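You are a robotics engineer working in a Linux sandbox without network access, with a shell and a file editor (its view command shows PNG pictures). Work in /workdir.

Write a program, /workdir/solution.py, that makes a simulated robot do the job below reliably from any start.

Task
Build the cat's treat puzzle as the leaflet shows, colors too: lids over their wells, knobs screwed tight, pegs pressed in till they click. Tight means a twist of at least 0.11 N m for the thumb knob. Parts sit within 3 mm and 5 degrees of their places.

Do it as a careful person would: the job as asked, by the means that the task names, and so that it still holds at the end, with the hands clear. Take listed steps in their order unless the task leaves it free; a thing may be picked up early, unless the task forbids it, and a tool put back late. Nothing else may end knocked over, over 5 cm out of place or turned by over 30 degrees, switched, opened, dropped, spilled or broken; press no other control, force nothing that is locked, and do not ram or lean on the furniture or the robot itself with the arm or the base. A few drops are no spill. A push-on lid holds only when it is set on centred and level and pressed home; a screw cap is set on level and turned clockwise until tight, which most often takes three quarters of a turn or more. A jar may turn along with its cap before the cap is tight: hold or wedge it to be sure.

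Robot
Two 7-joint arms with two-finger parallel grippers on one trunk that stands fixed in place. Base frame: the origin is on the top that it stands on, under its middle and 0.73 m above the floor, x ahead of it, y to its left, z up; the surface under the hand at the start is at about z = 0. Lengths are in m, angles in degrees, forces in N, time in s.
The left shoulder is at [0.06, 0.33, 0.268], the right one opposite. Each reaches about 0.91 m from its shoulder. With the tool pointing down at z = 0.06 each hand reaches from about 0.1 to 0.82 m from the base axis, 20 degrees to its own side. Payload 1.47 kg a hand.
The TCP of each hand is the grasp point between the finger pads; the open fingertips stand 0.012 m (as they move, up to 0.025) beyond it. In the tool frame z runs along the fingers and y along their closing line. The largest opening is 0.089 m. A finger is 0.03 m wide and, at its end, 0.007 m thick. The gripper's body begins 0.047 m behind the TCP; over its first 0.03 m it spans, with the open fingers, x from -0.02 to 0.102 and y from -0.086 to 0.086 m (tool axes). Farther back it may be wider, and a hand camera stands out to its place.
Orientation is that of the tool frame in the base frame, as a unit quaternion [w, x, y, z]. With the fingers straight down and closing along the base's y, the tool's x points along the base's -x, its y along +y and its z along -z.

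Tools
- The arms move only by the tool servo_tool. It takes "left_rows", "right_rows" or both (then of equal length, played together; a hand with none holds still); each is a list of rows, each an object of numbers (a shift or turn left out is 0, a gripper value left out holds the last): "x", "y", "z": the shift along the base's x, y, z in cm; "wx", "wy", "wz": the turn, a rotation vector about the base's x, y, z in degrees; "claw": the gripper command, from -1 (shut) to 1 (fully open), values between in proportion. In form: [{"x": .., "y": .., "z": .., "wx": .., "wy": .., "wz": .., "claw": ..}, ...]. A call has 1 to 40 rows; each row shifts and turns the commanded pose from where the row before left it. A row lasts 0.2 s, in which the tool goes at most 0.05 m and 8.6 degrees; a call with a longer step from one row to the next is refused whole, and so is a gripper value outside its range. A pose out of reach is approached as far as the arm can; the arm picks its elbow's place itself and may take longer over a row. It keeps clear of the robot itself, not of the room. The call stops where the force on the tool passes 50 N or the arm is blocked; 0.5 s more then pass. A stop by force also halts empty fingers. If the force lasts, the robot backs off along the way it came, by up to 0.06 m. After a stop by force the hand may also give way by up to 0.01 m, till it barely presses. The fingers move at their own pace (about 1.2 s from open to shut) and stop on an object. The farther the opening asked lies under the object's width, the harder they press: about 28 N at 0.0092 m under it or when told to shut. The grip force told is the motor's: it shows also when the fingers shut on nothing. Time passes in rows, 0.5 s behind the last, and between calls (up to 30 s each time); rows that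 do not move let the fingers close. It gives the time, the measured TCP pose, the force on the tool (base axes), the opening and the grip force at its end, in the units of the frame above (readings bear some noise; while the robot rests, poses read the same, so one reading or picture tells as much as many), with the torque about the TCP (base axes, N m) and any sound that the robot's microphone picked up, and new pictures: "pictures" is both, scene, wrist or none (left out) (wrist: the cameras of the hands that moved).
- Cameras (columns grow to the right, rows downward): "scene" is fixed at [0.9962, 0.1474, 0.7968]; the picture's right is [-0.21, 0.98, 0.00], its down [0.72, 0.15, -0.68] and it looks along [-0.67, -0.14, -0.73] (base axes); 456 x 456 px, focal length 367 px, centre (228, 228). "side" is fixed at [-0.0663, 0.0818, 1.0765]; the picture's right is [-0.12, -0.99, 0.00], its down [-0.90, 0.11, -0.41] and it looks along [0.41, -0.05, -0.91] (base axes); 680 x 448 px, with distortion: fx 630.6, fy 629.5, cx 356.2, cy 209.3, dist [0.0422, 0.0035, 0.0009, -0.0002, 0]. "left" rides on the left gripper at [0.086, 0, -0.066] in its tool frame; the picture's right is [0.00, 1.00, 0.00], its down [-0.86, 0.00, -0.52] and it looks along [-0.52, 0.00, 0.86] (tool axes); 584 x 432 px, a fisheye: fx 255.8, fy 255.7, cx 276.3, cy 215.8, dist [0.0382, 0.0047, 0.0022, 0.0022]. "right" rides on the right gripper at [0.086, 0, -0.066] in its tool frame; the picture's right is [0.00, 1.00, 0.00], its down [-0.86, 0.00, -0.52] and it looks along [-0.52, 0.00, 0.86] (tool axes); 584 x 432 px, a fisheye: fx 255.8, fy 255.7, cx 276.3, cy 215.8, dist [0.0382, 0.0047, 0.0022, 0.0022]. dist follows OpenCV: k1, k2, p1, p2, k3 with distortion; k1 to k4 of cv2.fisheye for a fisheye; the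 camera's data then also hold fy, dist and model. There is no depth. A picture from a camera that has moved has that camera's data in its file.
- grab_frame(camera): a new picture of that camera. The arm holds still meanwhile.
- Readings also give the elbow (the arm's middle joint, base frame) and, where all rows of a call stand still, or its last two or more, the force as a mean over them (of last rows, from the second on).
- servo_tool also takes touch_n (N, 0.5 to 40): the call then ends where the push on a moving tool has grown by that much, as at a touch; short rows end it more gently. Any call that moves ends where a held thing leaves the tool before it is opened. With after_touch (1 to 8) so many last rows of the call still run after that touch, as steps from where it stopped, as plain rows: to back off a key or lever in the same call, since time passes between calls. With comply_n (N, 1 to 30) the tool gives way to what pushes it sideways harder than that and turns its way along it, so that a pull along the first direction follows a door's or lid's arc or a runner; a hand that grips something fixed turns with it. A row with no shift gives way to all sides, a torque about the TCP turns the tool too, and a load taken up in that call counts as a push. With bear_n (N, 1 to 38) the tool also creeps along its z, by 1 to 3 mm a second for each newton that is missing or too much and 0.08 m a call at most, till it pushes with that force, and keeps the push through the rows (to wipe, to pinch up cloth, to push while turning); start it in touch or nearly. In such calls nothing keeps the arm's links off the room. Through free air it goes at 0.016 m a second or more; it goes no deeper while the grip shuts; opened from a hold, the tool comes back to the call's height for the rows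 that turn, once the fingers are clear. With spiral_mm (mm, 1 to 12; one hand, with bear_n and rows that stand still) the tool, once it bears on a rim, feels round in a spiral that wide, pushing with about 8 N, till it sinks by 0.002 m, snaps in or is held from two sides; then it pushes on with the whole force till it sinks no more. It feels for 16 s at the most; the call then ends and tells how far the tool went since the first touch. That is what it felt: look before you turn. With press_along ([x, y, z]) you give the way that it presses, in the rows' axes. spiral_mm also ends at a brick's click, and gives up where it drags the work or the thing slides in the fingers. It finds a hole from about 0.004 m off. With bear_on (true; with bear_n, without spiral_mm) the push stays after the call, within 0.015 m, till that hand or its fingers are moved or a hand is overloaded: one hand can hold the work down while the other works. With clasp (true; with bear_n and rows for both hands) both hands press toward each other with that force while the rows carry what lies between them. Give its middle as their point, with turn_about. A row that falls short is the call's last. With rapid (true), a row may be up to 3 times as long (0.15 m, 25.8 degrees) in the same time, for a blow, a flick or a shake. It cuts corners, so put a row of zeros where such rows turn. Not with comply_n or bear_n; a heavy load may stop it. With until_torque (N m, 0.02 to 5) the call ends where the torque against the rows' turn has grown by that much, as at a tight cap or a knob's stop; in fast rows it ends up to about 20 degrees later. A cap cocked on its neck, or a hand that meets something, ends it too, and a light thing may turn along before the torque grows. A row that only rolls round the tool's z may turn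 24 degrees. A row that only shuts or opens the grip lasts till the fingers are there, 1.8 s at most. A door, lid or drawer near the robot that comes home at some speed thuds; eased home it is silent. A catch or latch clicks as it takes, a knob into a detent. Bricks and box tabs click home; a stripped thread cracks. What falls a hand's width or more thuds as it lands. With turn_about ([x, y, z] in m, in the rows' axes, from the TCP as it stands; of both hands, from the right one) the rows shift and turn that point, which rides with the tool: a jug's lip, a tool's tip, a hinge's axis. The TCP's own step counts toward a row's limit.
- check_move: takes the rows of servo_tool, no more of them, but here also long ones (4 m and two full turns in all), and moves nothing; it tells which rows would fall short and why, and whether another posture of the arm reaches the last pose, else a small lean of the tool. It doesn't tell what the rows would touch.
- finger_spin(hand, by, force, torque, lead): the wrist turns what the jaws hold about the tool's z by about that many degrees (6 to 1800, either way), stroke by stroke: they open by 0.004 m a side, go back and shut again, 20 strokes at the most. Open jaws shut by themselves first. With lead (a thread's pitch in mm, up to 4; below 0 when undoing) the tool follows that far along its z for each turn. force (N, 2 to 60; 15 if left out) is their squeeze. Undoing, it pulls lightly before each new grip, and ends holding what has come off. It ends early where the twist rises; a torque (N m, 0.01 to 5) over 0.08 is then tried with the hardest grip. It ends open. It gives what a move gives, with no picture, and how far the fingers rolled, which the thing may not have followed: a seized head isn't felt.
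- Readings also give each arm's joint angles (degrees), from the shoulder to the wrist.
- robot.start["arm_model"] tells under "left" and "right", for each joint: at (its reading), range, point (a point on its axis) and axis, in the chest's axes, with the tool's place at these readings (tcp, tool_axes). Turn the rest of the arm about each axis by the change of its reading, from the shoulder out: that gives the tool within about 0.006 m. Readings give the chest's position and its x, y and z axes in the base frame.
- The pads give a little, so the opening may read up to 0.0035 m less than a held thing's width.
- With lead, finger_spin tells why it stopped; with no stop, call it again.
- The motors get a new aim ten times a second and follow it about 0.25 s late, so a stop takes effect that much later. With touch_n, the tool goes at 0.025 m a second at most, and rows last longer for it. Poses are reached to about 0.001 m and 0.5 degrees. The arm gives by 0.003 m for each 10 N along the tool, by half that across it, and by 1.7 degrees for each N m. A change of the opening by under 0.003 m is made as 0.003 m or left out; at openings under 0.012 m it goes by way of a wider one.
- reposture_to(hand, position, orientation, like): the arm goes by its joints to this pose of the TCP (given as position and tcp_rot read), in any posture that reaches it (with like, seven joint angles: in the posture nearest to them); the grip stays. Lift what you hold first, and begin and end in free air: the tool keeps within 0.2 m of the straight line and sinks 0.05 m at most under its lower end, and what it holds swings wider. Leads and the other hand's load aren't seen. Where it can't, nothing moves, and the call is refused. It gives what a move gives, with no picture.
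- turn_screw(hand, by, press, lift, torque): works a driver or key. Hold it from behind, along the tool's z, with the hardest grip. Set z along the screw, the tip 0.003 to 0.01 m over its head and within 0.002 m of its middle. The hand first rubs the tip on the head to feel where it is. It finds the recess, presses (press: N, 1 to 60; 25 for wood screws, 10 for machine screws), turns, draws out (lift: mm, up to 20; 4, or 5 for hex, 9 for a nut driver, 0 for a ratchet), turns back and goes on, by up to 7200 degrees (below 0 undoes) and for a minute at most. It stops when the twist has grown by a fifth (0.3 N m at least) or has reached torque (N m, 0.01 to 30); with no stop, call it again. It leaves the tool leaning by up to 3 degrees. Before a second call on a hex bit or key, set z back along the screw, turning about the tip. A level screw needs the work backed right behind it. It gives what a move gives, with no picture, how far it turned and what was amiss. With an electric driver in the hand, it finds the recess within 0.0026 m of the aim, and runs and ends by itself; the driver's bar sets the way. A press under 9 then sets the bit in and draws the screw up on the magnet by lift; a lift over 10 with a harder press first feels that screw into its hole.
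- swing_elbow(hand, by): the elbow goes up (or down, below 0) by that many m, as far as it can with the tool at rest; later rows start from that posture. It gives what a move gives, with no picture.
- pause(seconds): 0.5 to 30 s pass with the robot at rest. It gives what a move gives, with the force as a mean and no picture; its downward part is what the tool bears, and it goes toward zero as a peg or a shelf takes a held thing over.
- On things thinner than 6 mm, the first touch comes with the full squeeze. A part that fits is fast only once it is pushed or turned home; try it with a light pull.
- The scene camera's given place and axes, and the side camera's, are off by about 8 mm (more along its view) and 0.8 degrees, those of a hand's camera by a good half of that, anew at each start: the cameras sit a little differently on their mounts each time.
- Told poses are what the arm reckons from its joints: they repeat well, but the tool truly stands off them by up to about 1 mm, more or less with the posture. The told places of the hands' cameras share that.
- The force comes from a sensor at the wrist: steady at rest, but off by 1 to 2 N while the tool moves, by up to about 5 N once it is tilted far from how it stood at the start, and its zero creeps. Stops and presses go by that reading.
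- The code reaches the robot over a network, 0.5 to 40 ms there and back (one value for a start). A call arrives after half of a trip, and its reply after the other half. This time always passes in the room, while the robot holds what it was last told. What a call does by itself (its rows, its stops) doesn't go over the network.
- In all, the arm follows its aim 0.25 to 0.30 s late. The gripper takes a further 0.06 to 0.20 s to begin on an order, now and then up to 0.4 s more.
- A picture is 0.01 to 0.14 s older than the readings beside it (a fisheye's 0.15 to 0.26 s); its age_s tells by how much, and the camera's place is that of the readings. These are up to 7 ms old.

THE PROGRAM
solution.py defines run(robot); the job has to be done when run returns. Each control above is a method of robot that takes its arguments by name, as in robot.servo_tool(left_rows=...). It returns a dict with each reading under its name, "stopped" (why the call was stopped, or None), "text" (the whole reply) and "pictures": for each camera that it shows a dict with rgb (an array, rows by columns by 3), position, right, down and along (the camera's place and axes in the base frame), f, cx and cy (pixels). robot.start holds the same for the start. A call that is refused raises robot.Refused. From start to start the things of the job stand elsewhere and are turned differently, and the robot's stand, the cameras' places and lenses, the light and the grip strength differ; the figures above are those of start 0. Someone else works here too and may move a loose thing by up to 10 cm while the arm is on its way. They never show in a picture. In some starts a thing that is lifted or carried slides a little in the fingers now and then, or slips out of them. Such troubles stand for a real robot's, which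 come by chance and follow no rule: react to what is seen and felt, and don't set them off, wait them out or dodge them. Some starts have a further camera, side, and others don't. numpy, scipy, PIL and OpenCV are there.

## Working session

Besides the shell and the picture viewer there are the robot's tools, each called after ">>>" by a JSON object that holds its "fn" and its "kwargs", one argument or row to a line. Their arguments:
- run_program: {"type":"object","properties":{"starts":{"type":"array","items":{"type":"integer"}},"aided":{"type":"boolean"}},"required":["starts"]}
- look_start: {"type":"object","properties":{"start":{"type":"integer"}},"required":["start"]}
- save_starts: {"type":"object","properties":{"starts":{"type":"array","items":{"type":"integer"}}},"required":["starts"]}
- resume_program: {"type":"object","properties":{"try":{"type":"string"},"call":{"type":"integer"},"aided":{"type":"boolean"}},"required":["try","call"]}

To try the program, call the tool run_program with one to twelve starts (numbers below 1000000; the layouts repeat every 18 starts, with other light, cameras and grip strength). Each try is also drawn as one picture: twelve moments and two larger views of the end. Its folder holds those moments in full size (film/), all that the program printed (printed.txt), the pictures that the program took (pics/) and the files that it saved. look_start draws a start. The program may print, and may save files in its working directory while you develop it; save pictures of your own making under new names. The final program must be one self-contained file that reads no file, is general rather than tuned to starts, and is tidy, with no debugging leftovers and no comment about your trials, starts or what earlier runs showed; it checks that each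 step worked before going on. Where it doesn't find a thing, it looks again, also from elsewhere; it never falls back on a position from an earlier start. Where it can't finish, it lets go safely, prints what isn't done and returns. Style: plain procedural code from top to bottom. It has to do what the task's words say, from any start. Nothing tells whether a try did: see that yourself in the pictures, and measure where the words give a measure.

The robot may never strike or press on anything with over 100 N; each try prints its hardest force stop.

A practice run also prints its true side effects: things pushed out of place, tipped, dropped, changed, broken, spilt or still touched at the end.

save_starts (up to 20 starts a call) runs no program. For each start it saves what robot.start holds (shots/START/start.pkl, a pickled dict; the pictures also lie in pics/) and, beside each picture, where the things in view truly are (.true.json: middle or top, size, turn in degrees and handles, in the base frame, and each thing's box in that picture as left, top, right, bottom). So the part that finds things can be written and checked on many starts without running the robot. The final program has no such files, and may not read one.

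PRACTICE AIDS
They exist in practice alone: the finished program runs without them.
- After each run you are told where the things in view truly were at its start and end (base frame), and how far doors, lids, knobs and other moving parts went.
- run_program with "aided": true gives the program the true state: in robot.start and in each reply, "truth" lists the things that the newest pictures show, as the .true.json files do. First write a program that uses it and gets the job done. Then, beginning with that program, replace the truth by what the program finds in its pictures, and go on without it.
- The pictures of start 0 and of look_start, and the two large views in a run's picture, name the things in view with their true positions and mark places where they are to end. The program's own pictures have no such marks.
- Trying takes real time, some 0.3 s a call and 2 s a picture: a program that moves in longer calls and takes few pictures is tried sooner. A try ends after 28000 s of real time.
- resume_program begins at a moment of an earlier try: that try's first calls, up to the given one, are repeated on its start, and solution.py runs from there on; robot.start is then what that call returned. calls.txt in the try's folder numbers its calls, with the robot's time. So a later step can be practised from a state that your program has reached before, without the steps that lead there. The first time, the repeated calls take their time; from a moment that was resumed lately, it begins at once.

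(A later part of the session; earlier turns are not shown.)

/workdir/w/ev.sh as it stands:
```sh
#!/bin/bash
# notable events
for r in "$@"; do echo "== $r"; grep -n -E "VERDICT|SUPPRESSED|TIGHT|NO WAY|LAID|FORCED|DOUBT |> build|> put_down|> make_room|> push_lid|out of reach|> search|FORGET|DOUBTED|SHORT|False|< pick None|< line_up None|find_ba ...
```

```bash
cd /workdir/w && cat src/60_grasp.py
```

```text
# ---------------------------------------------------------------- choosing a grasp
# A grasp is the tool's pose in the part's frame. It serves to "build" the part in, to "pass" it to
# the other hand, to "tip" it by a quarter turn, or only to "move" it to where a better one is possible.
# Its "down" is the direction in the tool frame that is to be vertical when the part is put down.

def grasp_at(rotation, tip, width, use, cost, down=-UP):
    return {"pose": (tip - rotation[:, 2] * fingertip(width), rotation), "width": width, "use": use, "cost": cost,
            "down": rotation.T @ down}


def grasps_from_above(shape):
    for yaws, tip, width, cost in shape["holds"]:
        leans = [(pitch, 0) for pitch in (20, -20, 35, -35, -45)] + [(0, 0.011), (0, -0.011)] * (tip[0] >= 0)
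        for yaw in yaws:
            for higher in (0.0, 0.002, 0.004):
                yield grasp_at(pointing(yaw), tip + higher * UP, width, "build", cost + 100 * higher)
            yield grasp_at(pointing(yaw), np.r_[tip[:2], shape["height"] - 0.007], width, "move", cost + 2)
            for pitch, aside in leans:
                rotation = pointing(yaw, pitch)
                higher = PAD_HALF * abs(np.sin(np.radians(pitch)))
                yield grasp_at(rotation, tip + higher * UP + aside * rotation[:, 0], width, "move",
                               cost + 1.5 + abs(pitch) / 100)


def slanting_grasps(shape, way, slant):
    """Tool orientations and fingertip places, slanting this way, that are off the floor both with the part
    standing and with it lying on that side."""
    for pitch in (slant, -slant):
        rotation = pointing(heading(way * pitch), pitch)
        sine, cosine = np.abs(rotation[2, [0, 2]])
        reach = min(shape["width"] / 2 - PAD_HALF * cosine - 0.001, 0.007)
        yield rotation, (PAD_HALF * sine + 0.001) * UP + reach * way


def grasps_on_head(shape):
    for way in ring(1.0, count=24):
        for rotation, tip in slanting_grasps(shape, way, 30):
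            yield grasp_at(ON_HEAD @ rotation, ON_HEAD @ tip + shape["height"] * UP, shape["width"], "tip", 1,
                           ON_HEAD @ way)
        yield grasp_at(ON_HEAD @ pointing(heading(way)), 0.007 * UP, shape["width"], "move", 2, UP)


def pad_cover(shape, rotation, tip):
    """How much of the length of a lying part's body the pads cover."""
    heights = np.vstack([points for _, points in shape["body"]])[:, 2]
    local = (np.arange(heights.min(), heights.max() - 0.003, 0.001)[:, None] * UP - tip) @ rotation
    return 0.001 * ((np.abs(local[:, 0]) < PAD_HALF) & (local[:, 2] < -0.002)).sum()


def grasps_when_lying(shape, down):
    """Grasps across the part and from end to end; down is the vertical in the part's frame."""
    length, width = shape["height"], shape["width"]
    is_round = shape["solids"][0][2]
    yaw = heading(down) if is_round else 90 * np.round(heading(down) / 90)
    down = turn(0, 0, yaw)[:, 0]
    for roll, end in itertools.product((0, 8, -8, 15, -15, 30, -30) if is_round else (0,), (1, -1)):
        inward = turn(0, 0, roll) @ down
        across = np.array([-end * UP, np.cross(inward, -end * UP), inward]).T
        lengthwise = np.array([np.cross(end * UP, inward), end * UP, inward]).T
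        if end > 0 and not shape["waists"]:
            for rotation, tip in slanting_grasps(shape, inward, 60):
                yield grasp_at(rotation, tip, width, "tip", abs(roll) / 60)
        for reach in (0.007, 0.005, 0.003):
            cost = abs(roll) / 60 + 80 * (0.007 - reach)
            for k, waist in enumerate(shape["waists"]):
                yield grasp_at(across, waist * UP + reach * inward, width, "pass", cost + 0.1 * k + 0.1 * (end < 0), down)
            for share, pitch in itertools.product((0.05, 0.2, 0.4, 0.65, 0.75, 0.85, 1.0), (0, 20, -20, 35, -35)):
                rotation, tip = across @ turn(0, pitch, 0), share * length * UP + (reach - abs(pitch) / 4000) * inward
                cover = pad_cover(shape, rotation, tip)
                if cover > 0.0065:
                    awkward = abs(share - 0.5) + abs(pitch) / 200 + 100 * max(0.0, 0.011 - cover)
                    yield grasp_at(rotation, tip, width, "move", cost + 1.5 + awkward, down)
            for aside in (0, 0.006, -0.006, 0.011, -0.011) if length < 0.07 else ():
                tip = length / 2 * UP + reach * inward + aside * lengthwise[:, 0]
                yield grasp_at(lengthwise, tip, length, "move", cost + 1.5 + 20 * abs(aside), down)


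def grasps_of(part):
    shape, down = KINDS[part["kind"]], -part["pose"][1][2]
    grasps = (grasps_from_above(shape) if down[2] < -0.7 else grasps_on_head(shape) if down[2] > 0.7
              else grasps_when_lying(shape, down))
    return sorted(grasps, key=lambda grasp: grasp["cost"])


def room_to_grasp(tool, width, gap, floors, bodies):
    """The least room that the hand has on its way in, which begins outside the leaflet's overhang, and as it shuts."""
    opened = placed(tool, hand_points(min(width + 2 * gap, FULL_OPENING)))
    shut = placed(tool, hand_points(width))
    room = min(clearance(shut, floors, 0.01) + FLOOR_CREDIT, clearance(shut, bodies, 0.01))
    for back in (0.0, 0.02, 0.04, STAND_OFF):
        if room > 0:
            points = opened - back * tool[1][:, 2]
            near_by = bodies + leaflet_solids() if back == STAND_OFF else bodies
            room = min(room, clearance(points, floors, 0.01) + FLOOR_CREDIT, clearance(points, near_by, 0.01))
    return room


def best_grasp(hand, part, step, like=None, within=180):
    """The best grasp that is clear and in reach, with its opening and its whole cost, or None.

    It is turned like the given pose of the tool if possible, and within so many degrees in any case.
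    """
    floors, bodies = ground(), obstacles(part, niche=0.025)
    own = solids_of(part)
    best = None
    for grasp in grasps_of(part):
        if best is not None and grasp["cost"] > best["cost"]:
            break
        tool = chained(part["pose"], grasp["pose"])
        if tool[1][2, 2] > -0.7 or like is not None and turn_apart(tool, like) > within:
            continue
        for gap in (0.006, 0.003):
            opening = min(grasp["width"] + 2 * gap, FULL_OPENING)
            room = room_to_grasp(tool, grasp["width"], gap, floors, bodies)
            if clearance(placed(tool, hand_points(opening)), own, 0.002) < 0.002:
                continue
            cost = grasp["cost"] + 200 * max(0.0, 0.006 - room) + 80 * (0.006 - gap)
            cost += sum(close_to(tool, failed, 0.006, 20) for failed in state["failed grasps"])
            if room < LEAST_ROOM or best is not None and cost > best["cost"]:
                continue
            posture = min(posture_room(hand, tool), posture_room(hand, backed(tool, STAND_OFF)))
            cost += effort(hand, tool) / 600 if like is None else turn_apart(tool, like) / 300
            cost += 0.03 * max(0.0, 15 - posture)
            if posture < 4 or best is not None and cost > best["cost"]:
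                continue
            if grasp["use"] == "build" and len(KINDS[part["kind"]]["turns"]) < 3:
                if not seatings(hand, dict(part, grip=inverse(grasp["pose"])), step, opening):
                    continue
            best = dict(grasp, opening=opening, cost=cost, room=room)
    return best


def seatings(hand, part, step, opening):
    """The turns of the part in its seat at which the hand is clear and in reach, the best first."""
    bodies = obstacles(part)
    options = []
    for yaw in KINDS[part["kind"]]["turns"]:
        seat = chained(step["seat"], (np.zeros(3), turn(0, 0, yaw)))
        tool = chained(chained(state["base"], seat), inverse(part["grip"]))
        room = clearance(placed(tool, hand_points(min(opening, FULL_OPENING))), bodies, 0.012)
        posture = posture_room(hand, tool)
        if room > 0.003 and posture > 6:
            options.append((effort(hand, tool) / 300 + 100 * (0.012 - room) + 0.02 * max(0.0, 30 - posture), seat))
    return [seat for _, seat in sorted(options, key=lambda option: option[0])]


# ---------------------------------------------------------------- picking up and putting down

def follow(hand):
    """Keeps the held part's pose up with its hand's."""
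    part = state["held"][hand]
    part["pose"] = chained(tool_pose(hand), part["grip"])
    return part


def holding(hand):
    """Whether the hand still holds its part. One that has slipped out counts as missing, last seen there."""
    if hand in state["held"] and opening_of(hand) < follow(hand)["width"] - 0.006:
        part = state["held"].pop(hand)
        state["lost at"] = middle_of(part)
        forget(part)
    return hand in state["held"]


def let_go(hand, gap=0.004):
    """Opens the fingers and draws the hand back."""
    part = follow(hand)
    del state["held"][hand]
    set_opening(hand, part["width"] + 2 * gap)
    move(hand, backed(tool_pose(hand), STAND_OFF), step=0.015)


def lift(hand, height):
    """Lifts the held part; tells whether it came.

    From under the leaflet it is drawn out along the fingers. Off the base it is eased gently, lest that come along.
    """
    if clearance(placed(tool_pose(hand), moving_points(hand)), leaflet_solids()) < 0:
        return not move(hand, backed(tool_pose(hand), STAND_OFF), step=0.008)
    if floor_under(middle_of(follow(hand))) < state["base"][0][2] - 0.005:
        return not move(hand, shifted(tool_pose(hand), height * UP), step=0.008)
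    top = tool_pose(hand)[0][2] + height
    for force in (TOUCH, TOUCH, 2 * TOUCH):
        play(hand, [{}] * 4, comply_n=2)
        if not move(hand, shifted(tool_pose(hand), (top - tool_pose(hand)[0][2]) * UP), step=0.004, touch_n=force):
            return True
    return False


def close_on(hand, part, grasp):
    """Goes in along the fingers, by touch, and shuts them; tells whether the part is between them."""
    tool = chained(part["pose"], grasp["pose"])
    away = (tool[0] - tool_pose(hand)[0]) @ tool[1][:, 2]
    settle(hand, backed(tool, away))
    if move(hand, tool, step=0.005, touch_n=TOUCH):
        move(hand, backed(tool_pose(hand), 0.001))
    if near(hand, tool, 0.0045, 3):
        set_opening(hand, 0)
        if -0.005 < opening_of(hand) - grasp["width"] < 0.004:
            part.update(grip=chained(inverse(tool_pose(hand)), part["pose"]), width=grasp["width"],
                        down=grasp["down"])
            part["grip"][0][1] = inverse(grasp["pose"])[0][1]
            state["held"][hand] = part
            return True
        set_opening(hand, grasp["opening"])
    move(hand, backed(tool_pose(hand), STAND_OFF), step=0.015)
    return False


def at_rest(part):
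    """The nearest pose in which the part rests level on what is under it."""
    middle = middle_of(part)
    return resting(part["kind"], levelled(part["kind"], part["pose"][1]), np.r_[middle[:2], floor_under(middle)])


def confirmed(part, views):
    """Measures the part anew; tells whether it and its neighbours are where they were."""
    fit = best_fit(part, views)
    level = fitted(dict(part, pose=at_rest(fit)), views, slack=LEVEL_SLACK)
    if level["score"] > fit["score"] - (0.06 if len(leans_at(middle_of(fit))) == 1 else 0.01):
        fit = level
    if convincing(fit):
        part.update(pose=fit["pose"], score=fit["score"])
    else:
        doubt(part)
    notice(views[-1], but=part)
    return state["lost at"] is None


def pick(hand, part, step, grasp):
    """Measures the part from two sides and takes it; gives the grasp that holds it, or None."""
    park(OTHER[hand])
    tool = backed(chained(part["pose"], grasp["pose"]), STAND_OFF)
    first = look_at(hand, middle_of(part), 0.15 + KINDS[part["kind"]]["height"] / 2, ignored=[part], apart_from=tool)
    if first is None or not confirmed(part, [first]):
        return None
    grasp = best_grasp(hand, part, step, like=tool)
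    if grasp is None:
        return None
    tool = backed(chained(part["pose"], grasp["pose"]), STAND_OFF)
    if not travel(hand, tool, grasp["opening"]) or not confirmed(part, [first, shoot(hand)]):
        return None
    grasp = best_grasp(hand, part, step, like=tool, within=32)
    if grasp is None:
        return None
    if abs(grasp["opening"] - opening_of(hand)) > 0.002:
        set_opening(hand, grasp["opening"])
    tool = chained(part["pose"], grasp["pose"])
    if close_on(hand, part, grasp) and not lift(hand, 0.025) and holding(hand):
        let_go(hand)
    if holding(hand):
        return grasp
    state["failed grasps"].append(tool)
    return None


def free_places(hand):
    """Poses of the held part on a free stretch of the mat, well within reach, the best first.

    A part that is being tipped is turned only so far that it topples the rest of the way by itself.
    """
    part, tool = follow(hand), tool_pose(hand)
    rotation = levelled(part["kind"], turn_onto(tool[1] @ part["down"], -UP) @ part["pose"][1])
    fingers = rotation @ part["grip"][1][2]
    if angle_between(fingers, -UP) > 50:
        rotation = turn(22 * unit(np.cross(fingers, -UP))) @ rotation
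    points, bodies = hand_points(min(part["width"] + 0.008, FULL_OPENING)), surroundings(hand)[2:]
    places = []
    for x, y in itertools.product(np.arange(-0.14, 0.07, 0.02), np.arange(-0.34, 0.35, 0.02)):
        spot = placed(state["board"], (x, y, 0))
        cramped = any(np.linalg.norm((spot - shoulder)[:2]) < SHOULDER_ROOM for shoulder in state["shoulder"].values())
        for yaw in range(-180, 180, 45):
            pose = resting(part["kind"], turn(0, 0, yaw) @ rotation, spot)
            free = clearance(placed(pose, KINDS[part["kind"]]["outline"]), bodies, 0.03)
            if free > 0.015:
                places.append((np.linalg.norm(spot - middle_of(part)) + abs(yaw) / 900 - 10 * free + cramped, pose))
    for _, pose in sorted(places, key=lambda place: place[0]):
        tool = chained(pose, inverse(part["grip"]))
        if clearance(placed(tool, points), bodies, 0.01) >= 0.01 and posture_room(hand, tool) > 10:
            yield pose


def handy_places(hand, step):
    """Poses of the hand at which to put its part down, those first from which it can well be taken again."""
    part, spare = follow(hand), []
    for pose in itertools.islice(free_places(hand), 40):
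        grasp = best_grasp(hand, dict(part, pose=at_rest(dict(part, pose=pose))), step)
        if grasp is not None and grasp["use"] != "move":
            yield chained(pose, inverse(part["grip"]))
        else:
            spare.append(chained(pose, inverse(part["grip"])))
    yield from spare


def put_down(hand, step):
    """Sets the held part on a free stretch of the mat, by touch, or failing that on what is under it."""
    part = state["held"][hand]
    for tool in [*itertools.islice(handy_places(hand, step), 6), None]:
        arrived = tool is None or travel(hand, shifted(tool, 0.015 * UP))
        if holding(hand) and arrived:
            depth = placed(part["pose"], KINDS[part["kind"]]["outline"])[:, 2].min() + 0.01
            touched = move(hand, shifted(tool_pose(hand), -depth * UP), step=0.004, touch_n=TOUCH)
            if holding(hand) and (touched or tool is None):
                let_go(hand)
                part["pose"] = at_rest(part)
        if not holding(hand):
            return


# ---------------------------------------------------------------- from hand to hand

def measure_grip(hand, view):
    """Measures how the part sits between the fingers, slid or swung; tells whether the picture shows it there."""
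    part, tool = follow(hand), tool_pose(hand)
    yaw_slack = 10 if part["kind"] in ("lid", "drum") else 0.3
    fit, swung = (fitted_across(part, view, tool[1], (0.003, 0.001, 0.3, swing, yaw_slack)) for swing in (0.3, 10))
    afresh = [fitted(dict(part, pose=shifted(part["pose"], tool[1] @ (x, 0, z))), [view], (8, 4, 3, 2),
                     (0.01, 0.001, 0.01, 0.3, 10, yaw_slack), (tool[1], tool[1]))
              for x, z in itertools.product((0, -0.008, 0.008), (0, -0.007, 0.007, -0.014, 0.014))]
    far = max(afresh, key=score_of)
    if far["score"] > max(LEAST_SCORE, afresh[0]["score"] + 0.07, swung["score"] + 0.07):
        fit = far
        part["pose"] = far["pose"]
    elif swung["score"] > max(LEAST_SCORE, fit["score"] + 0.06) and 3 < turn_apart(fit["pose"], swung["pose"]) < 15:
        part["pose"] = swung["pose"]
    elif fit["score"] > LEAST_SCORE:
        moved, sight = middle_of(fit) - middle_of(part), middle_of(fit) - view["pose"][0]
        slide = moved - sight * (moved @ tool[1][:, 0]) / (sight @ tool[1][:, 0])
        part["pose"] = shifted(fit["pose"], slide - moved if slide[2] < -0.002 else -moved / 2)
    part["grip"] = chained(inverse(tool), part["pose"])
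    return max(fit["score"], swung["score"]) > 0.6 * LEAST_SCORE


def taking_grasp(part):
    """The grasp from above, with the camera on the side away from the hand that holds the part."""
    yaws, tip, width, _ = KINDS[part["kind"]]["holds"][0]
    away = part["grip"][1][2]
    yaw = heading(-away) if len(yaws) > 4 else min(yaws, key=lambda yaw: -pointing(yaw)[:, 0] @ away)
    return dict(grasp_at(pointing(yaw), np.array(tip), width, "build", 0), opening=width + 0.014)


def meetings(giver, grasp):
    """Poses of the giving hand at which both hands meet in a V, low over the mat, the best first."""
    taker, part = OTHER[giver], follow(giver)
    holds = {giver: inverse(part["grip"]), taker: grasp["pose"]}
    first, second = (holds[hand][1][:, 2] for hand in (giver, taker))
    up, over = -unit(first + second), unit(first - second)
    bodies = ground() + obstacles()
    for z, y, x, (yaw, lean) in itertools.product(np.arange(0.07, 0.21, 0.02), (0.28, 0.32, 0.24), (0.02, -0.02),
                                                  ((-15, 10), (-25, 0), (0, 20))):
        toward = turn(0, 0, yaw * SIDE[taker]) @ state["board"][1][:, 1] * SIDE[taker]
        hinge = np.cross(toward, UP)
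        rotation = turn(lean * hinge) @ np.array([hinge, toward, UP]).T @ np.array([np.cross(over, up), over, up])
        pose = (placed(state["board"], (x, SIDE[giver] * y, z)) - rotation @ KINDS[part["kind"]]["middle"], rotation)
        tools = [(hand, backed(chained(pose, holds[hand]), back)) for hand in HANDS for back in (0, STAND_OFF)]
        if (all(clearance(placed(tool, hand_points(grasp["opening"])), bodies, 0.015) >= 0.015 for _, tool in tools)
                and all(posture_room(hand, tool) > 12 for hand, tool in tools)):
            yield chained(pose, holds[giver])


def foot_first(part, view, axes):
    """Whether the picture shows the part the other way round. A peg's foot is hidden, and was plain to see before."""
    ways = [UPRIGHT] if "peg" in part["kind"] else [UPRIGHT, ON_HEAD, *KINDS[part["kind"]]["alike"]]
    return max(ways, key=lambda way: fitted_across(turned(part, way), view, axes)["evidence"])[2, 2] < 0


def hand_over(giver):
    """Passes the held part to the other hand, head first; tells whether that one has it."""
    taker, part = OTHER[giver], state["held"][giver]
    for tool in itertools.islice(meetings(giver, taking_grasp(part)), 3):
        arrived = travel(giver, tool)
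        if not holding(giver):
            break
        if not (arrived and measure_grip(giver, shoot(giver))):
            continue
        grasp = taking_grasp(part)
        if travel(taker, backed(chained(part["pose"], grasp["pose"]), STAND_OFF), grasp["opening"]):
            view, grip = shoot(taker), part["grip"]
            if not holding(giver):
                break
            if foot_first(part, view, tool_pose(taker)[1]):
                part.update(grip=chained(inverse(tool_pose(giver)), turned(part, ON_HEAD)["pose"]), ends_known=True)
                break
            fit = fitted_across(part, view, tool_pose(taker)[1])
            part["pose"] = fit["pose"]
            if fit["score"] > LEAST_SCORE and close_on(taker, part, grasp):
                del state["held"][giver]
                set_opening(giver, part["width"] + 0.016)
                move(giver, backed(tool_pose(giver), STAND_OFF), step=0.015)
                park(giver)
                return holding(taker)
            part["grip"] = grip
        park(taker)
        if not holding(giver):
            break
    park(taker)
    return False
```

```bash
cd /workdir/w && cat src/70_build.py
```

```text
# ---------------------------------------------------------------- building in

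def set_base(pose):
    state["base"] = pose
    for part in state["parts"]:
        if "seat" in part:
            part["pose"] = chained(pose, part["seat"])


def measure_base(views):
    """Measures the base anew where enough of it shows; tells whether it is where it should be."""
    rims, usable = rims_of(BASE), [open_pixels(view, parts=state["parts"]) for view in views]
    stiffness = np.array([300, 300, 2e3, 3e3, 3e3, 60])
    pose, edges = fit_rims(views, state["base"], rims, usable, (6, 4, 3, 2), stiffness)
    shown = sum((sampled(mask, pixels_of(view, placed(pose, rims[0]))) > 0.99).sum()
                for view, mask in zip(views, usable))
    matched = sum(len(found[0]) for found in edges)
    agreed = matched >= max(LEAST_EDGES, 0.3 * shown) and np.linalg.norm(pose[0] - state["base"][0]) < 0.006
    if agreed:
        set_base(pose)
    return agreed or shown < 3 * LEAST_EDGES


def find_base_again(hand):
    """Looks for the base from high up, after it has been moved."""
    position, yaw = state["base"][0], heading(state["base"][1][:, 0])
    view = look_at(hand, position, 0.3, pitches=(-20,))
    if view is not None:
        before = state["base"]
        set_base(match_plate(view, BASE, position, 0.12, yaw + np.arange(-30, 31, 2), [position[2]])[0])
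        if not measure_base([view]):
            set_base(before)


def seat_pose(hand, seat):
    """The tool's pose that puts the held part in the seat."""
    return chained(chained(state["base"], seat), inverse(state["held"][hand]["grip"]))


def line_up(hand, step):
    """Brings the part just over its seat, by the camera; gives the seat with the part's turn in it, or None."""
    part, tried = follow(hand), []
    for _ in range(5):
        seats = [seat for seat in seatings(hand, part, step, part["width"] + 0.008)
                 if all(turn_apart(seat, other) > 40 for other in tried)]
        if not seats:
            return None
        over = (step["engage"] + HOVER) * UP
        seat = next((seat for seat in seats if near(hand, shifted(seat_pose(hand, seat), over), 0.03, 6)), seats[0])
        hover = shifted(seat_pose(hand, seat), over)
        if near(hand, hover, 0.015, 6):
            settle(hand, hover)
        arrived = near(hand, hover) or travel(hand, hover)
        if not holding(hand):
            return None
        view = shoot(hand)
        if not (arrived and measure_grip(hand, view)):
            tried.append(seat)
        elif not measure_base([view]):
            find_base_again(hand)
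        elif near(hand, shifted(seat_pose(hand, seat), over), 0.004, 4):
            settle(hand, shifted(seat_pose(hand, seat), (step["engage"] + 0.003) * UP))
            return seat
        if not holding(hand):
            return None
    return None


def height_over(hand, goal):
    return tool_pose(hand)[0][2] - goal[0][2]


def lower_in(hand, seat, step):
    """Lowers the part by touch, feeling round for the way in where it meets a rim; tells whether it is in."""
    goal, halfway = seat_pose(hand, seat), (step["stop"] + step["engage"]) / 2
    move(hand, shifted(tool_pose(hand), -(height_over(hand, goal) + 0.004) * UP), step=0.003, touch_n=TOUCH)
    if holding(hand) and height_over(hand, goal) > step["stop"] + 0.0015:
        push(hand, SEATING_FORCE)
    if holding(hand) and halfway < height_over(hand, goal) < step["engage"] + 0.01:
        play(hand, [{}] * 5, bear_n=SEATING_FORCE, press_along=[0, 0, -1], spiral_mm=4)
    return holding(hand) and height_over(hand, goal) < halfway + 0.001


def screw_tight(hand):
    """Turns the held knob till it is tight; tells whether it ran down its whole thread first. If not, undoes it."""
    thread, rolled = 360 * (THREAD_START - KNOB_SEAT) / KNOB_LEAD, 0.0
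    while rolled < 1.5 * thread:
        reply = command("finger_spin", hand=hand, by=900, lead=1000 * KNOB_LEAD, torque=KNOB_TORQUE)
        rolled += max(reply["fingers rolled"], 100)
        if reply["stopped"]:
            if "torque" in reply["stopped"] and rolled > 0.7 * thread:
                return True
            break
    for _ in range(2 + int(rolled / 900)):
        if command("finger_spin", hand=hand, by=-900, lead=-1000 * KNOB_LEAD, force=40)["stopped"]:
            break
    set_opening(hand, 0)
    return False


def press_home(hand, part):
    """Presses on the head of a peg in its hole with the shut fingertips; tells whether it has clicked."""
    rotation = plumbed(tool_pose(hand))[1]
    for _ in range(3):
        if "snap" in state["heard"]:
            break
        home = (placed(part["pose"], (0, 0, KINDS[part["kind"]]["height"])) + fingertip(0) * UP, rotation)
        set_opening(hand, 0)
        settle(hand, shifted(home, (TENON + 0.002) * UP))
        touched = move(hand, shifted(home, -0.003 * UP), step=0.003, touch_n=TOUCH)
        height = height_over(hand, home)
        if touched and height < CLICK_TRAVEL + 0.003:
            push(hand, CLICK_FORCE)
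        move(hand, shifted(home, 0.04 * UP), step=0.01)
        set_opening(hand, part["width"] + 0.03)
        measure_base([shoot(hand)])
        if not touched or not 0.001 < height < CLICK_TRAVEL + 0.003:
            return "snap" in state["heard"] or bool(touched) and height < 0.001 and sits_right(hand, part)
    return "snap" in state["heard"]


def sits_right(hand, part):
    """Looks at the part from two sides; tells whether it is in its seat, the right way round."""
    views = [shoot(hand)]
    for _ in range(2):
        view = look_at(hand, middle_of(part), 0.15 + KINDS[part["kind"]]["height"] / 2, ignored=[part],
                       apart_from=tool_pose(hand))
        views += [] if view is None else [view]
        measure_base(views)
        level, free = fitted(part, views, slack=LEVEL_SLACK), best_fit(part, views)
        yaw = turn_between(part["pose"][1], level["pose"][1])[2] * (len(KINDS[part["kind"]]["turns"]) < 3)
        shown = level["score"] > max(0.8 * LEAST_SCORE, free["score"] - 0.12)
        wrong_way = turn_apart(free["pose"], level["pose"]) > 45 and free["evidence"] > level["evidence"] + 8
        if shown and not wrong_way and apart(level, part) < 0.003 and abs(yaw) < 4:
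            return True
    return False


def set_in(hand, step):
    """Builds the held part in; tells whether it is in its seat, and fast where it should be."""
    part = state["held"][hand]
    for _ in range(3):
        seat = line_up(hand, step)
        if seat is None:
            return False
        state["heard"] = ""
        inside = lower_in(hand, seat, step) and (part["kind"] != "knob" or screw_tight(hand))
        if inside or not holding(hand) or not lift(hand, step["engage"] + HOVER - height_over(hand, seat_pose(hand, seat))):
            break
    else:
        return False
    if not holding(hand):
        return False
    let_go(hand)
    part.update(seat=seat, pose=chained(state["base"], seat))
    check = press_home if "peg" in part["kind"] else sits_right
    if (inside or part["kind"] != "knob") and check(hand, part):
        return True
    del part["seat"]
    doubt(part)
    return False


# ---------------------------------------------------------------- keeping the lids over their wells

def stud_under(lid):
    return placed(chained(state["base"], lid["seat"]), (LID_HOLE, 0, 0))


def swing_of(lid, view):
    """How far the lid has swung out of its seat about its stud, or None if the picture does not show it."""
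    home, stud, fits = chained(state["base"], lid["seat"]), stud_under(lid), []
    for yaw in sorted(range(-180, 180, 10), key=abs):
        lid["pose"] = swivelled(home, stud, yaw)
        fits.append(fitted(lid, [view], slack=(0.004, 0.004, 0.0001, 0.3, 0.3, 6)))
        if fits[0]["score"] > GOOD_SCORE:
            break
    best = max(fits, key=lambda fit: fit["evidence"])
    swing = wrapped(heading(best["pose"][0] - stud) - heading(home[0] - stud))
    lid["pose"] = swivelled(home, stud, swing if convincing(best) else 0)
    return swing if convincing(best) else None


def lid_pushes(hand, lid, by):
    """Clear ways to push the lid round its stud with the side of the shut fingers: (cost, the tool's poses)."""
    points, bodies = hand_points(0), obstacles(lid)
    for way, yaw, lean in itertools.product((90, 110, 130), range(0, 360, 90), (0, 15, 30)):
        outward = lid["pose"][1] @ turn(0, 0, np.sign(by) * way)[:, 0]
        tool = (lid["pose"][0] + 0.045 * outward, turn(lean * np.cross(outward, UP)) @ pointing(heading(outward) + yaw))
        tool = shifted(tool, (tool[0][2] + 0.005 - placed(tool, points)[:, 2].min()) * UP)
        for _ in range(4):
            tool = shifted(tool, -clearance(placed(tool, points), solids_of(lid)) * outward)
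        beside = shifted(tool, 0.003 * outward)
        poses = [backed(beside, 0.03), beside] + [swivelled(tool, stud_under(lid), by * k / 3) for k in range(4)]
        room = min(clearance(placed(pose, points), bodies, 0.008) for pose in poses)
        if room > LEAST_ROOM and min(posture_room(hand, beside), posture_room(hand, poses[-1])) > 10:
            yield effort(hand, beside) / 300 + (way + lean) / 100 - 200 * room, poses


def push_lid(hand, lid, by):
    for _, (over, beside, *arc) in sorted(lid_pushes(hand, lid, by), key=lambda option: option[0])[:1]:
        set_opening(hand, 0)
        if travel(hand, over):
            if not move(hand, beside, step=0.004, touch_n=TOUCH):
                move(hand, *arc, step=0.002, touch_n=TOUCH)
                move(hand, shifted(tool_pose(hand), beside[0] - arc[0][0]))
            move(hand, backed(tool_pose(hand), 0.03), step=0.01)
        set_opening(hand, FULL_OPENING / 2)


def close_lid(lid):
    """Looks at a lid on its stud, and pushes it back if it has left its well; tells whether it is over it."""
    hand = "left" if middle_of(lid)[1] > 0 else "right"
    park(OTHER[hand])
    for _ in range(6):
        view = look_at(hand, middle_of(lid), 0.18, ignored=[lid], apart_from=tool_pose(hand))
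        if view is None or not measure_base([view]):
            find_base_again(hand)
        elif (swing := swing_of(lid, view)) is not None:
            if abs(swing) < 2.5:
                return True
            push_lid(hand, lid, np.clip(-swing, -40, 40))
    return False


def close_lids():
    """Tells whether all lids that are built in are over their wells."""
    with contextlib.suppress(*state["faults"]):
        return all([close_lid(part) for part in state["parts"] if part["kind"] == "lid" and "seat" in part])
    return False


# ---------------------------------------------------------------- the job

def all_known():
    return all(missing(kind, colour) <= 0 for kind in KINDS for colour in KINDS[kind]["colours"])


def search():
    """Looks for missing parts, beginning where one was lost, and keeps high till they are found."""
    for hand in HANDS:
        move(hand, shifted(tool_pose(hand), UP * max(0.0, 0.17 - tool_pose(hand)[0][2])), step=0.02)
    last = state["base"][0] if state["lost at"] is None else np.r_[state["lost at"][:2], floor_under(state["lost at"])]
    state.update({"surveyed": False, "lost at": None})
    spots = [placed(state["board"], (x, y, 0)) for x in (-0.11, 0.11) for y in np.arange(-0.4, 0.41, 0.2)]
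    for spot in [last] + sorted(spots, key=lambda spot: np.linalg.norm(spot - last)):
        hand = "left" if spot[1] > 0 else "right"
        park(OTHER[hand])
        views = [look_at(hand, spot, 0.24, pitches=(-25, -10))]
        views.append(look_at(hand, spot, 0.24, pitches=(-25, -10), apart_from=tool_pose(hand)))
        take_stock([view for view in views if view is not None], fallen=True)
        if all_known():
            break
    state["surveyed"] = True


def choice_for(part, step):
    """The part with the hand and the grasp for it, or None."""
    sideways = placed(inverse(state["board"]), middle_of(part))[1]
    for hand in sorted(HANDS, key=lambda hand: -SIDE[hand] * sideways):
        grasp = best_grasp(hand, part, step)
        if grasp is not None:
            return part, hand, grasp
    return None


def parts_for(step):
    return [part for part in loose_parts(step["kind"], step["colour"]) if not part.get("doubted")]


def easiest(step):
    """The part to take for this step, with the hand and the grasp, or None. One on the base goes first."""
    choices = [choice_for(part, step) for part in parts_for(step)]
    return min((choice for choice in choices if choice is not None), default=None,
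               key=lambda choice: choice[2]["cost"] - 1000 * floor_under(middle_of(choice[0])))


def take_and_set(part, hand, grasp, step):
    """Takes the part, passes it on if it lay on its side, and builds it in; tells whether it is in."""
    grasp = pick(hand, part, step, grasp)
    if grasp is not None and grasp["use"] == "pass":
        return hand_over(hand) and set_in(OTHER[hand], step)
    return grasp is not None and grasp["use"] == "build" and set_in(hand, step)


def make_room(step):
    """Lays aside a loose part that lies close to one needed for this step; tells whether there is one to take."""
    def distance(other):
        return min((apart(other, part) for part in parts_for(step)), default=1.0)

    neighbours = [(part, its) for its in state["steps"] for part in parts_for(its) if 0 < distance(part) < 0.09]
    for part, its in sorted(neighbours, key=lambda neighbour: distance(neighbour[0])):
        if (choice := choice_for(part, its)) is not None:
            _, hand, grasp = choice
            if pick(hand, part, its, grasp) is not None:
                put_down(hand, its)
            return True
    return False


def build(step):
    """Does one step of the leaflet, and puts down what a hand still holds after a try; tells whether it is done."""
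    for attempt in range(ATTEMPTS):
        with contextlib.suppress(*state["faults"]):
            if state["lost at"] is not None or not parts_for(step):
                search()
            if attempt == 2:
                close_lids()
            choice = easiest(step)
            if choice is None and not make_room(step):
                return False
            if choice is not None and take_and_set(*choice, step):
                return True
        for hand in HANDS:
            with contextlib.suppress(*state["faults"]):
                if holding(hand):
                    put_down(hand, step)
    return False


def prepare():
    """Finds the base, the parts and the plan, looking again from elsewhere if need be; gives the steps or None."""
    views = [as_view(hand, state["robot"].start["pictures"][hand]) for hand in HANDS]
    for pitch in (-15, -30, 5, -15):
        with contextlib.suppress(*state["faults"]):
            if find_base(views) and survey():
                plan = read_leaflet("right") or read_leaflet("left")
                if plan is not None:
                    return steps_for(*plan)
        state.update({"parts": [], "surveyed": False})
        for hand in HANDS:
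            go(hand, (state["shoulder"][hand] * [1, 0.5, 0] + [0.3, 0, 0.32], pointing(30 * SIDE[hand], pitch)))
        views = [shoot(hand) for hand in HANDS]
    return None


def run(robot):
    begin(robot)
    steps = state["steps"] = prepare()
    if steps is None:
        print("Nothing is done: the puzzle base, its board or the leaflet could not be made out.")
        return
    if not all_known():
        search()
    for step in 2 * steps:
        if not step["done"] and all(earlier["done"] for earlier in step["after"]):
            step["done"] = build(step)
    if not close_lids():
        print("Not done: a lid was not seen to be over its well.")
    for hand in HANDS:
        park(hand)
    for step in steps:
        if not step["done"]:
            print(f"Not done: the {step['colour']} {step['kind']} at {step['seat'][0][:2]} on the base.")
```

```bash
cd /workdir/w && ./ev.sh 023_start8 023_start13 023_start15 | head -120; wc -l ../runs/023_start8/log.txt; ls ../runs/023_start8 | head -40
```

```text
== 023_start8
98: 90 163.3 > build (<step lid teal [ 0.002 -0.015 0. ]>)
   117: 102 183.7 > put_down (right,<step lid teal [ 0.002 -0.015 0. ]>)
277: 190 617.5 > build (<step cup red [-0.062 0.1 -0.014]>)
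   299: 203 644.9 > put_down (left,<step cup red [-0.062 0.1 -0.014]>)
403: 258 727.6 > build (<step cup blue [-0.062 -0.06 -0.014]
   424: 270 753.0 > put_down (left,<step cup blue [-0.062 -0.06 -0.014]>)
482: 299 802.4 > build (<step short peg orange [ 0.072 -0.12
   490: 303 812.1 doubt DOUBT <green tall peg [ 0.5542 -0.2287 0.0151] tilt105.0 yaw58.2>
   491: 303 812.1 confirmed False <orange short peg [ 0.4342 -0.2133 0.017 ] tilt90.0 yaw-12.8>
   492: 303 812.1 < pick None  
   493: 303 812.1 > search ()
   496: 311 824.4 FORGET <green tall peg [ 0.5542 -0.2287 0.0151] tilt105.0 yaw58.2>
   520: 322 844.5 > put_down (right,<step short peg orange [ 0.072 -0.12 -0.012]>)
755: 488 1098.5 > build (<step tall peg green [ 0.005 -0.12 
   774: 501 1129.5  right {} [ 0.5789 -0.1865 0.0458] F [-1.1 0.8 1.9] w 0.0312 stopped in row 3 (right hand): the held thing left the tool; the commande
   775: 501 1129.5 < lift False  
   776: 501 1129.5 FORGET <green tall peg [ 0.5793 -0.1854 0.0211] tilt90.6 yaw61.6>
   777: 501 1129.5 < pick None  
   778: 501 1129.5 > search ()
   791: 512 1146.4 < pick None  
   806: 519 1160.7 > make_room (<step tall peg green [ 0.005 -0.12 -0.012]>)
   807: 519 1160.7 < make_room False  
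   808: 519 1160.7 < build False  
809: 519 1160.7 > build (<step post brown [ 0.068 0.112 -0.0
   850: 542 1214.2  left {'bear_n': 10, 'spiral_mm': 4} [0.437 0.161 0.1088] F [-6.1 3.9 10. ] w 0.0201 the left tool went since the first touch: [0.004,
981: 596 1294.2 > build (<step tall peg green [ 0.005 -0.12 
   984: 596 1294.2 > make_room (<step tall peg green [ 0.005 -0.12 -0.012]>)
   985: 596 1294.2 < make_room False  
   986: 596 1294.2 < build False  
   999: 604 1311.7 VERDICT BAD ['tall peg [67.4 80.6 0. ] tilt0 dy0'] ['tall peg']
== 023_start13
144: 116 195.5 > build (<step knob white [0.002 0.122 0.013]
   166: 126 216.6 > put_down (right,<step knob white [0.002 0.122 0.013]>)
234: 161 425.1 > build (<step knob white [0.002 0.025 0.013]
   255: 173 448.4 > put_down (right,<step knob white [0.002 0.025 0.013]>)
316: 206 652.6 > build (<step cup red [-0.062 0.1 -0.014]>)
   324: 211 663.6 doubt DOUBT <red cup [0.227 0.0753 0.0272] tilt1.3 yaw23.8>
   325: 211 663.6 confirmed False <red cup [0.227 0.0753 0.0272] tilt1.3 yaw23.8>
   326: 211 663.6 < pick None  
   327: 211 663.6 > search ()
   330: 219 675.1 FORGET <red cup [0.227 0.0753 0.0272] tilt1.3 yaw23.8>
   353: 231 698.5 > put_down (left,<step cup red [-0.062 0.1 -0.014]>)
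421: 267 747.7 > build (<step cup yellow [-0.062 0.02 -0.014
   442: 279 771.2 > put_down (left,<step cup yellow [-0.062 0.02 -0.014]>)
498: 307 814.8 > build (<step cup blue [-0.062 -0.06 -0.014]
   519: 319 837.3 > put_down (left,<step cup blue [-0.062 -0.06 -0.014]>)
575: 348 882.1 > build (<step short peg orange [ 0.072 -0.12
   611: 375 932.3  left {} [ 0.4218 -0.1118 0.1169] F [ 0.1 0.2 -0.3] w 0.0 stopped in row 7 (left hand): the held thing left the tool; the commanded pos
   612: 375 932.3 travel SHORT left [[ 0.4373 -0.0719 0.0996] tilt0.6 yaw-90.4] [[ 0.4218 -0.1118 0.1169] tilt9.8 yaw-94.1] [ 45. 22.4 3.7 108.6 9.2 43.4
   613: 375 932.3 FORGET <orange short peg [ 0.4208 -0.1164 0.0882] tilt10.3 yaw175.8>
   614: 375 932.3 < line_up None  
   615: 375 932.3 < set_in False  
   616: 375 932.3 > search ()
   693: 437 1020.7  left {} [ 0.4367 -0.0684 0.0962] F [-0.2 0.8 0.9] w 0.0 heard: snap / stopped in row 1 (left hand): the force on the tool passed its 
702: 441 1025.0 > build (<step short peg orange [ 0.04 -0.08
   723: 452 1047.3 > put_down (right,<step short peg orange [ 0.04 -0.08 -0.012]>)
797: 503 1125.3 > build (<step tall peg green [ 0.072 -0.04 
   819: 516 1156.4 > put_down (right,<step tall peg green [ 0.072 -0.04 -0.012]>)
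903: 573 1245.8 > build (<step tall peg green [ 0.005 -0.12 
   925: 589 1270.5  right {} [ 0.4271 -0.36 0.0881] F [-0.2 -0.4 0.3] w 0.0 stopped in row 5 (right hand): the held thing left the tool; the commanded po
   926: 589 1270.5 travel SHORT right [[ 0.3744 -0.2506 0.0874] tilt55.1 yaw75.3] [[ 0.4271 -0.36 0.0881] tilt11.1 yaw157.8] [ -5.4 -4.7 -3.8 148.4 18. 3
   927: 589 1270.5 FORGET <green tall peg [ 0.423 -0.3533 0.0648] tilt87.7 yaw-112.5>
   928: 589 1270.5 < hand_over False  
   929: 589 1270.5 > search ()
1105: 707 1437.0 > build (<step drum white [0.068 0.072 0.02
   1187: 738 1485.2 VERDICT OK [] []
== 023_start15
206: 148 399.6 > build (<step knob white [0.002 0.025 0.013]
   227: 161 422.3 > put_down (right,<step knob white [0.002 0.025 0.013]>)
   275: 187 481.5 < screw_tight False  
   276: 187 481.5 FORGET <white knob [0.3666 0.0747 0.0652] tilt0.1 yaw74.6>
   277: 187 481.5 < set_in False  
   278: 187 481.5 > search ()
   321: 215 526.0 > put_down (left,<step knob white [0.002 0.025 0.013]>)
   354: 232 554.3 > put_down (left,<step knob white [0.002 0.025 0.013]>)
   383: 249 591.1 > put_down (right,<step knob white [0.002 0.025 0.013]>)
   416: 265 620.5 > put_down (right,<step knob white [0.002 0.025 0.013]>)
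527: 325 865.2 > build (<step cup yellow [-0.062 0.02 -0.014
   549: 339 892.6 > put_down (left,<step cup yellow [-0.062 0.02 -0.014]>)
723: 445 1057.3 > build (<step short peg orange [ 0.04 -0.08
   726: 445 1057.3 > make_room (<step short peg orange [ 0.04 -0.08 -0.012]>)
   747: 457 1085.4 > put_down (right,<step tall peg green [ 0.072 -0.04 -0.012]>)
   777: 473 1114.1 > put_down (right,<step short peg orange [ 0.04 -0.08 -0.012]>)
1105: 686 1430.2 > build (<step drum white [0.068 0.072 0.02
   1191: 720 1476.3 < sits_right False  
   1192: 720 1476.3 doubt DOUBT <white drum [0.4337 0.1225 0.0944] tilt0.1 yaw-90.1>
   1193: 720 1476.3 < set_in False  
   1194: 720 1476.3 > search ()
   1197: 728 1484.6 FORGET <white drum [0.4337 0.1225 0.0944] tilt0.1 yaw-90.1>
   1282: 761 1535.3 VERDICT OK [] []
1000 ../runs/023_start8/log.txt
calls.txt
film
film.png
joints.txt
log.txt
pics
printed.txt
solution.py
view0.pkl
view1.pkl
view10.pkl
view100.pkl
view101.pkl
view102.pkl
view103.pkl
view104.pkl
view105.pkl
view106.pkl
view107.pkl
view108.pkl
view109.pkl
view11.pkl
view12.pkl
view13.pkl
view14.pkl
view15.pkl
view16.pkl
view17.pkl
view18.pkl
view19.pkl
view2.pkl
view20.pkl
view21.pkl
view22.pkl
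view23.pkl
view24.pkl
view25.pkl
view26.pkl
view27.pkl
view28.pkl
```

```bash
cd /workdir/w && cat dev_log.py
```

```text
# ---- development logging
import pickle,time,traceback,os,re
def tilt_of(a): return angle_between(a,UP)
np.set_printoptions(precision=4,suppress=True,linewidth=200)
LOG=open('log.txt','w');DEPTH=[0];NCALL=[0];VIEWS=[];TRUTH=[None]
def L(*a):
    LOG.write(f"{NCALL[0]:4d} {state['reading']['time']:6.1f} "+'  '*DEPTH[0]+' '.join(str(x) for x in a)+'\n');LOG.flush()
def brief(x):
    if isinstance(x,dict):
        if 'rgb' in x: return f"view{x.get('n')}"
        if 'use' in x: return f"<{x['use']} w{x['width']} c{x['cost']:.2f} room{x.get('room',0)*1000:.1f} op{x.get('opening',0):.3f}>"
        if 'engage' in x: return f"<step {x['kind']} {x['colour']} {x['seat'][0]}>"
        if 'kind' in x: return f"<{x['colour']} {x['kind']} {middle_of(x)} tilt{tilt_of(x['pose'][1][:,2]):.1f} yaw{heading(x['pose'][1][:,0]):.1f}>"
    if isinstance(x,tuple) and len(x)==2 and getattr(x[1],'shape',0)==(3,3): return f"[{x[0]} tilt{180-tilt_of(x[1][:,2]):.1f} yaw{heading(-x[1][:,0]):.1f}]"
    if isinstance(x,(list,tuple)): return '('+','.join(brief(y) for y in x)+')'
    return str(x)
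def logged(name,after=None):
    f=globals()[name]
    def g(*a,**k):
        t=time.process_time();L('>',name,brief(a));DEPTH[0]+=1
        try: r=f(*a,**k)
        finally: DEPTH[0]-=1
        L('<',name,brief(r),f'cpu{time.process_time()-t:.1f}',after(*a) if after else '');return r
    globals()[name]=g
def brieflog(name,after):
    f=globals()[name]
    def g(*a,**k):
        r=f(*a,**k);s=after(r,*a,**k)
        if s: L(name,s)
        return r
    globals()[name]=g
_command=command
def command(name,**a):
    r=_command(name,**a);NCALL[0]+=1
    h=a.get('hand') or ('left' if 'left_rows' in a else 'right')
    extra=[l for l in r['text'].split('\n') if not l.startswith(('left_','right_','time','chest','truth','stops so far')) and 'joints allow' not in l]
    if 'truth' in r: TRUTH[0]=r['truth']
    o={k:v for k,v in a.items() if 'rows' not in k}
    if name not in('grab_frame','pause','check_move'):
        J=reading(h,'joint angles');E=easy_joints(h,tool_pose(h));open('joints.txt','a').write(f"{NCALL[0]} {h} {J.round().tolist()} easy {E is not None and E.round().tolist()} elbow {reading(h,'elbow').round(2).tolist()} {brief(tool_pose(h))}\n")
    if name not in('grab_frame','pause','check_move') and (o or r['stopped'] or len(extra)>0):
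        L('*',name,h,o,tool_pose(h)[0],'F',reading(h,'contact_force'),'w',opening_of(h),' / '.join(extra)[:420].replace('the force on the tool changed by as much as was asked; the commanded pose now lies on the row\'s line, as far along as the tool got','TOUCH'))
    return r
_shoot=shoot
def shoot(hand):
    v=_shoot(hand);v['n']=len(VIEWS);VIEWS.append(0)
    d={k:x for k,x in v.items() if k!='rgb'};d['truth']=TRUTH[0];d['call']=NCALL[0];d['rgb']=cv2.imencode('.png',v['rgb'])[1]
    pickle.dump((d,{k:x for k,x in state.items() if k not in('robot','reading','faults','steps')}),open(f"view{v['n']}.pkl",'wb'));L('shoot',hand,v['n']);return v
def gripinfo(h,*a):
    p=state['held'].get(h)
    if p is None: return ''
    return f"grip {p['grip'][0]*1000} axis {p['grip'][1][:,2]} x {p['grip'][1][:,0]}"
for n in('build','pick','hand_over','put_down','set_in','line_up','lower_in','search','read_leaflet','survey','screw_tight','press_home','sits_right','find_base_again','lift'): logged(n)
brieflog('route',lambda r,h,g,o:f'TIGHT {h} {r[0]*1000:.1f} top {r[1][0][0][2]:.2f}' if r[0]<0.006 else '')
brieflog('doubt',lambda r,p:'DOUBT '+brief(p))
logged('close_on',gripinfo)
brieflog('measure_grip',lambda r,h,v:f"{r} {gripinfo(h)}")
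brieflog('measure_base',lambda r,v:f"{r} {state['base'][0]} {turn_between(np.eye(3),state['base'][1]).round(2)}")
brieflog('best_grasp',lambda r,h,p,*a,**k:f"{h} {brief(p)} {brief(r)} "+(brief(chained(p['pose'],r['pose'])) if r else ''))
brieflog('confirmed',lambda r,p,v:f"{r} {brief(p)}")
brieflog('travel',lambda r,h,g,*a:'' if r else f"SHORT {h} {brief(g)} {brief(tool_pose(h))} {reading(h,'joint angles')}")
brieflog('height_over',lambda r,h,g:f'{r*1000:.1f}')
logged('push')
_play=play
def play(h,rows,**o):
    r=_play(h,rows,**o)
    if sys._getframe(1).f_code.co_name=='push': L('p',tool_pose(h)[0],reading(h,'contact_force'))
    return r
_fitted=fitted
def fitted(part,views,*a,**k):
    r=_fitted(part,views,*a,**k);c=sys._getframe(1).f_code.co_name
    if c in('fitted_across','sits_right','confirmed') or c=='best_fit' and sys._getframe(2).f_code.co_name in('confirmed','sits_right'):
        L('fit',c,np.round(r['scores'],2),round(r['evidence']),'moved',((middle_of(r)-middle_of(part))*1000).round(1),turn_between(part['pose'][1],r['pose'][1]).round(1))
    return r
import sys
_fit_rims=fit_rims
def fit_rims(views,pose,rims,usable,*a):
    r=_fit_rims(views,pose,rims,usable,*a)
    L('rims',[len(e[0]) for e in r[1]],'of',[int((sampled(m,pixels_of(v,placed(r[0],rims[0])))>.99).sum()) for v,m in zip(views,usable)]);return r
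_forget=forget
def forget(p): L('FORGET',brief(p));_forget(p)
_take_stock=take_stock
def take_stock(views,fallen=False):
    before=list(state['parts']);_take_stock(views,fallen)
    for p in state['parts']:
        if not any(p is q for q in before): L('FOUND',brief(p),round(p['score'],2))
        if p.get('doubted'): L('DOUBTED',brief(p))
class _Sup:
    def __init__(s,*e): s.e=e
    def __enter__(s): pass
    def __exit__(s,t,v,tb):
        if t and issubclass(t,s.e): L('SUPPRESSED',''.join(traceback.format_exception(t,v,tb))[-700:]);return True
import types
contextlib=types.SimpleNamespace(suppress=_Sup)
NAMES={'treat cup':'cup','swivel lid':'lid','forked post':'post','tipping drum':'drum','tall peg':'tall peg','short peg':'short peg','thumb knob':'knob'}
HIGH={'lid':.040,'knob':.057,'cup':.039,'short peg':.047,'tall peg':.056,'post':.070,'drum':.096}
STEPS=[]
_steps_for=steps_for
def verdict():
    T=command('grab_frame',camera='scene').get('truth')
    if not T: return
    base=state['base'];bad=[]
    for s in STEPS:
        c=[t for t in T if NAMES.get(t['name'])==s['kind']]
        if not c: bad.append(s['kind']+' unseen');continue
        want=placed(chained(base,s['seat']),KINDS[s['kind']]['middle']);want[2]=HIGH[s['kind']]
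        t=min(c,key=lambda t:np.linalg.norm(want-t['centre']));e=(t['centre']-want)*1000
        dy=wrapped(t['yaw']-heading(base[1][:,0])-90,180) if s['kind'] in('lid','post','drum') else 0
        if np.abs(e[:2]).max()>2.5 or abs(e[2])>1.3 or t['tilt']>3.5 or abs(dy)>3.5: bad.append(f"{s['kind']} {e.round(1)} tilt{t['tilt']} dy{dy:.0f}")
    L('VERDICT','OK' if not bad and all(s['done'] for s in STEPS) else 'BAD',bad,[s['kind'] for s in STEPS if not s['done']])
START=int((re.findall(r'start(\d+)',os.getcwd()) or [0])[-1])
MODE=START//100 if 900<=START<1600 else 0
ONLY={10:('lid','knob'),11:('cup',),12:('post','drum'),13:('short peg','tall peg'),14:('lid','knob','cup'),15:None if START%2 else ('lid','knob')}.get(MODE)
RNG=np.random.default_rng(START);DROPPED=[]
def steps_for(*a):
    STEPS[:]=[s for s in _steps_for(*a) if ONLY is None or s['kind'] in ONLY];L('PLAN',a)
    if MODE==14: upset()
    return list(STEPS)
_go=go
def go(hand,goal,opening=None):
    p=state['held'].get(hand)
    key=(CURRENT[0],sys._getframe(2).f_code.co_name)
    if MODE and MODE<14 and p is not None and key[1]!='put_down' and DROPPED.count(key)<1 and (MODE!=9 or not any(k[0]==key[0] for k in DROPPED)):
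        DROPPED.append(key)
        if RNG.random()<((0.3 if 'peg' in p['kind'] else 0.6) if MODE==9 else 0.7 if 'peg' in p['kind'] or key[1]=='hand_over' else 1):
            rows=rows_through([tool_pose(hand),*route(hand,goal,opening)[1]],0.025,7.0);k=RNG.integers(len(rows))
            rows[k]['claw']=claw_for(p['width']+0.008);play(hand,rows[:k+3]);L('FORCED DROP',brief(follow(hand)));set_opening(hand,0);return 'dropped'
    r=_go(hand,goal,opening)
    if r=='no clear way': L('NO WAY',hand,brief(goal))
    return r
CURRENT=[None]
_build=build
def build(step): CURRENT[0]=id(step);return _build(step)
_grasps_of=grasps_of
def lay(part):
    s=KINDS[part['kind']]
    return [grasp_at(r,tip,s['width'],'tip',0,way) for way in ring(1.0,count=24) for r,tip in slanting_grasps(s,way,30)]
def stand_on_head(part):
    s=KINDS[part['kind']];d=unit(-part['pose'][1][2]*[1,1,0])
    return [grasp_at(ON_HEAD@r,ON_HEAD@tip+s['height']*UP,s['width'],'tip',0,UP) for r,tip in slanting_grasps(s,ON_HEAD@d,60)]
def force(part,step,gen):
    global grasps_of
    grasps_of=gen;c=choice_for(part,step);g=None
    if c: park(OTHER[c[1]]);g=pick(c[1],part,step,c[2])
    grasps_of=_grasps_of
    if g: put_down(c[1],step);L('LAID',brief(part))
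    return g
def upset():
    S={s['kind']:s for s in STEPS}
    for kind in('knob','cup'):
        n=0
        for p in [p for p in state['parts'] if p['kind']==kind]:
            if n<2 and force(p,S[kind],lay):
                if n==0: force(p,S[kind],stand_on_head)
                n+=1;state['lost at']=middle_of(p);forget(p);search()
_run=run
def run(robot):
    try: _run(robot);verdict()
    except Exception: L(traceback.format_exc());print(traceback.format_exc())
    L('CWD',os.getcwd(),'maxrss',__import__('resource').getrusage(0).ru_maxrss//1024)
for n in('make_room','close_lid','push_lid'): logged(n)
brieflog('swing_of',lambda r,l,v:f"{r}")
_close_lids=close_lids
def close_lids():
    if MODE==15 and all(s['done'] for s in STEPS):
        for p in [p for p in state['parts'] if p['kind']=='lid']:
            h='left' if middle_of(p)[1]>0 else 'right';park(OTHER[h]);push_lid(h,p,RNG.choice([-1,1])*RNG.uniform(6,20 if START%2 else 40));set_base(state['base'])
    return _close_lids()
```

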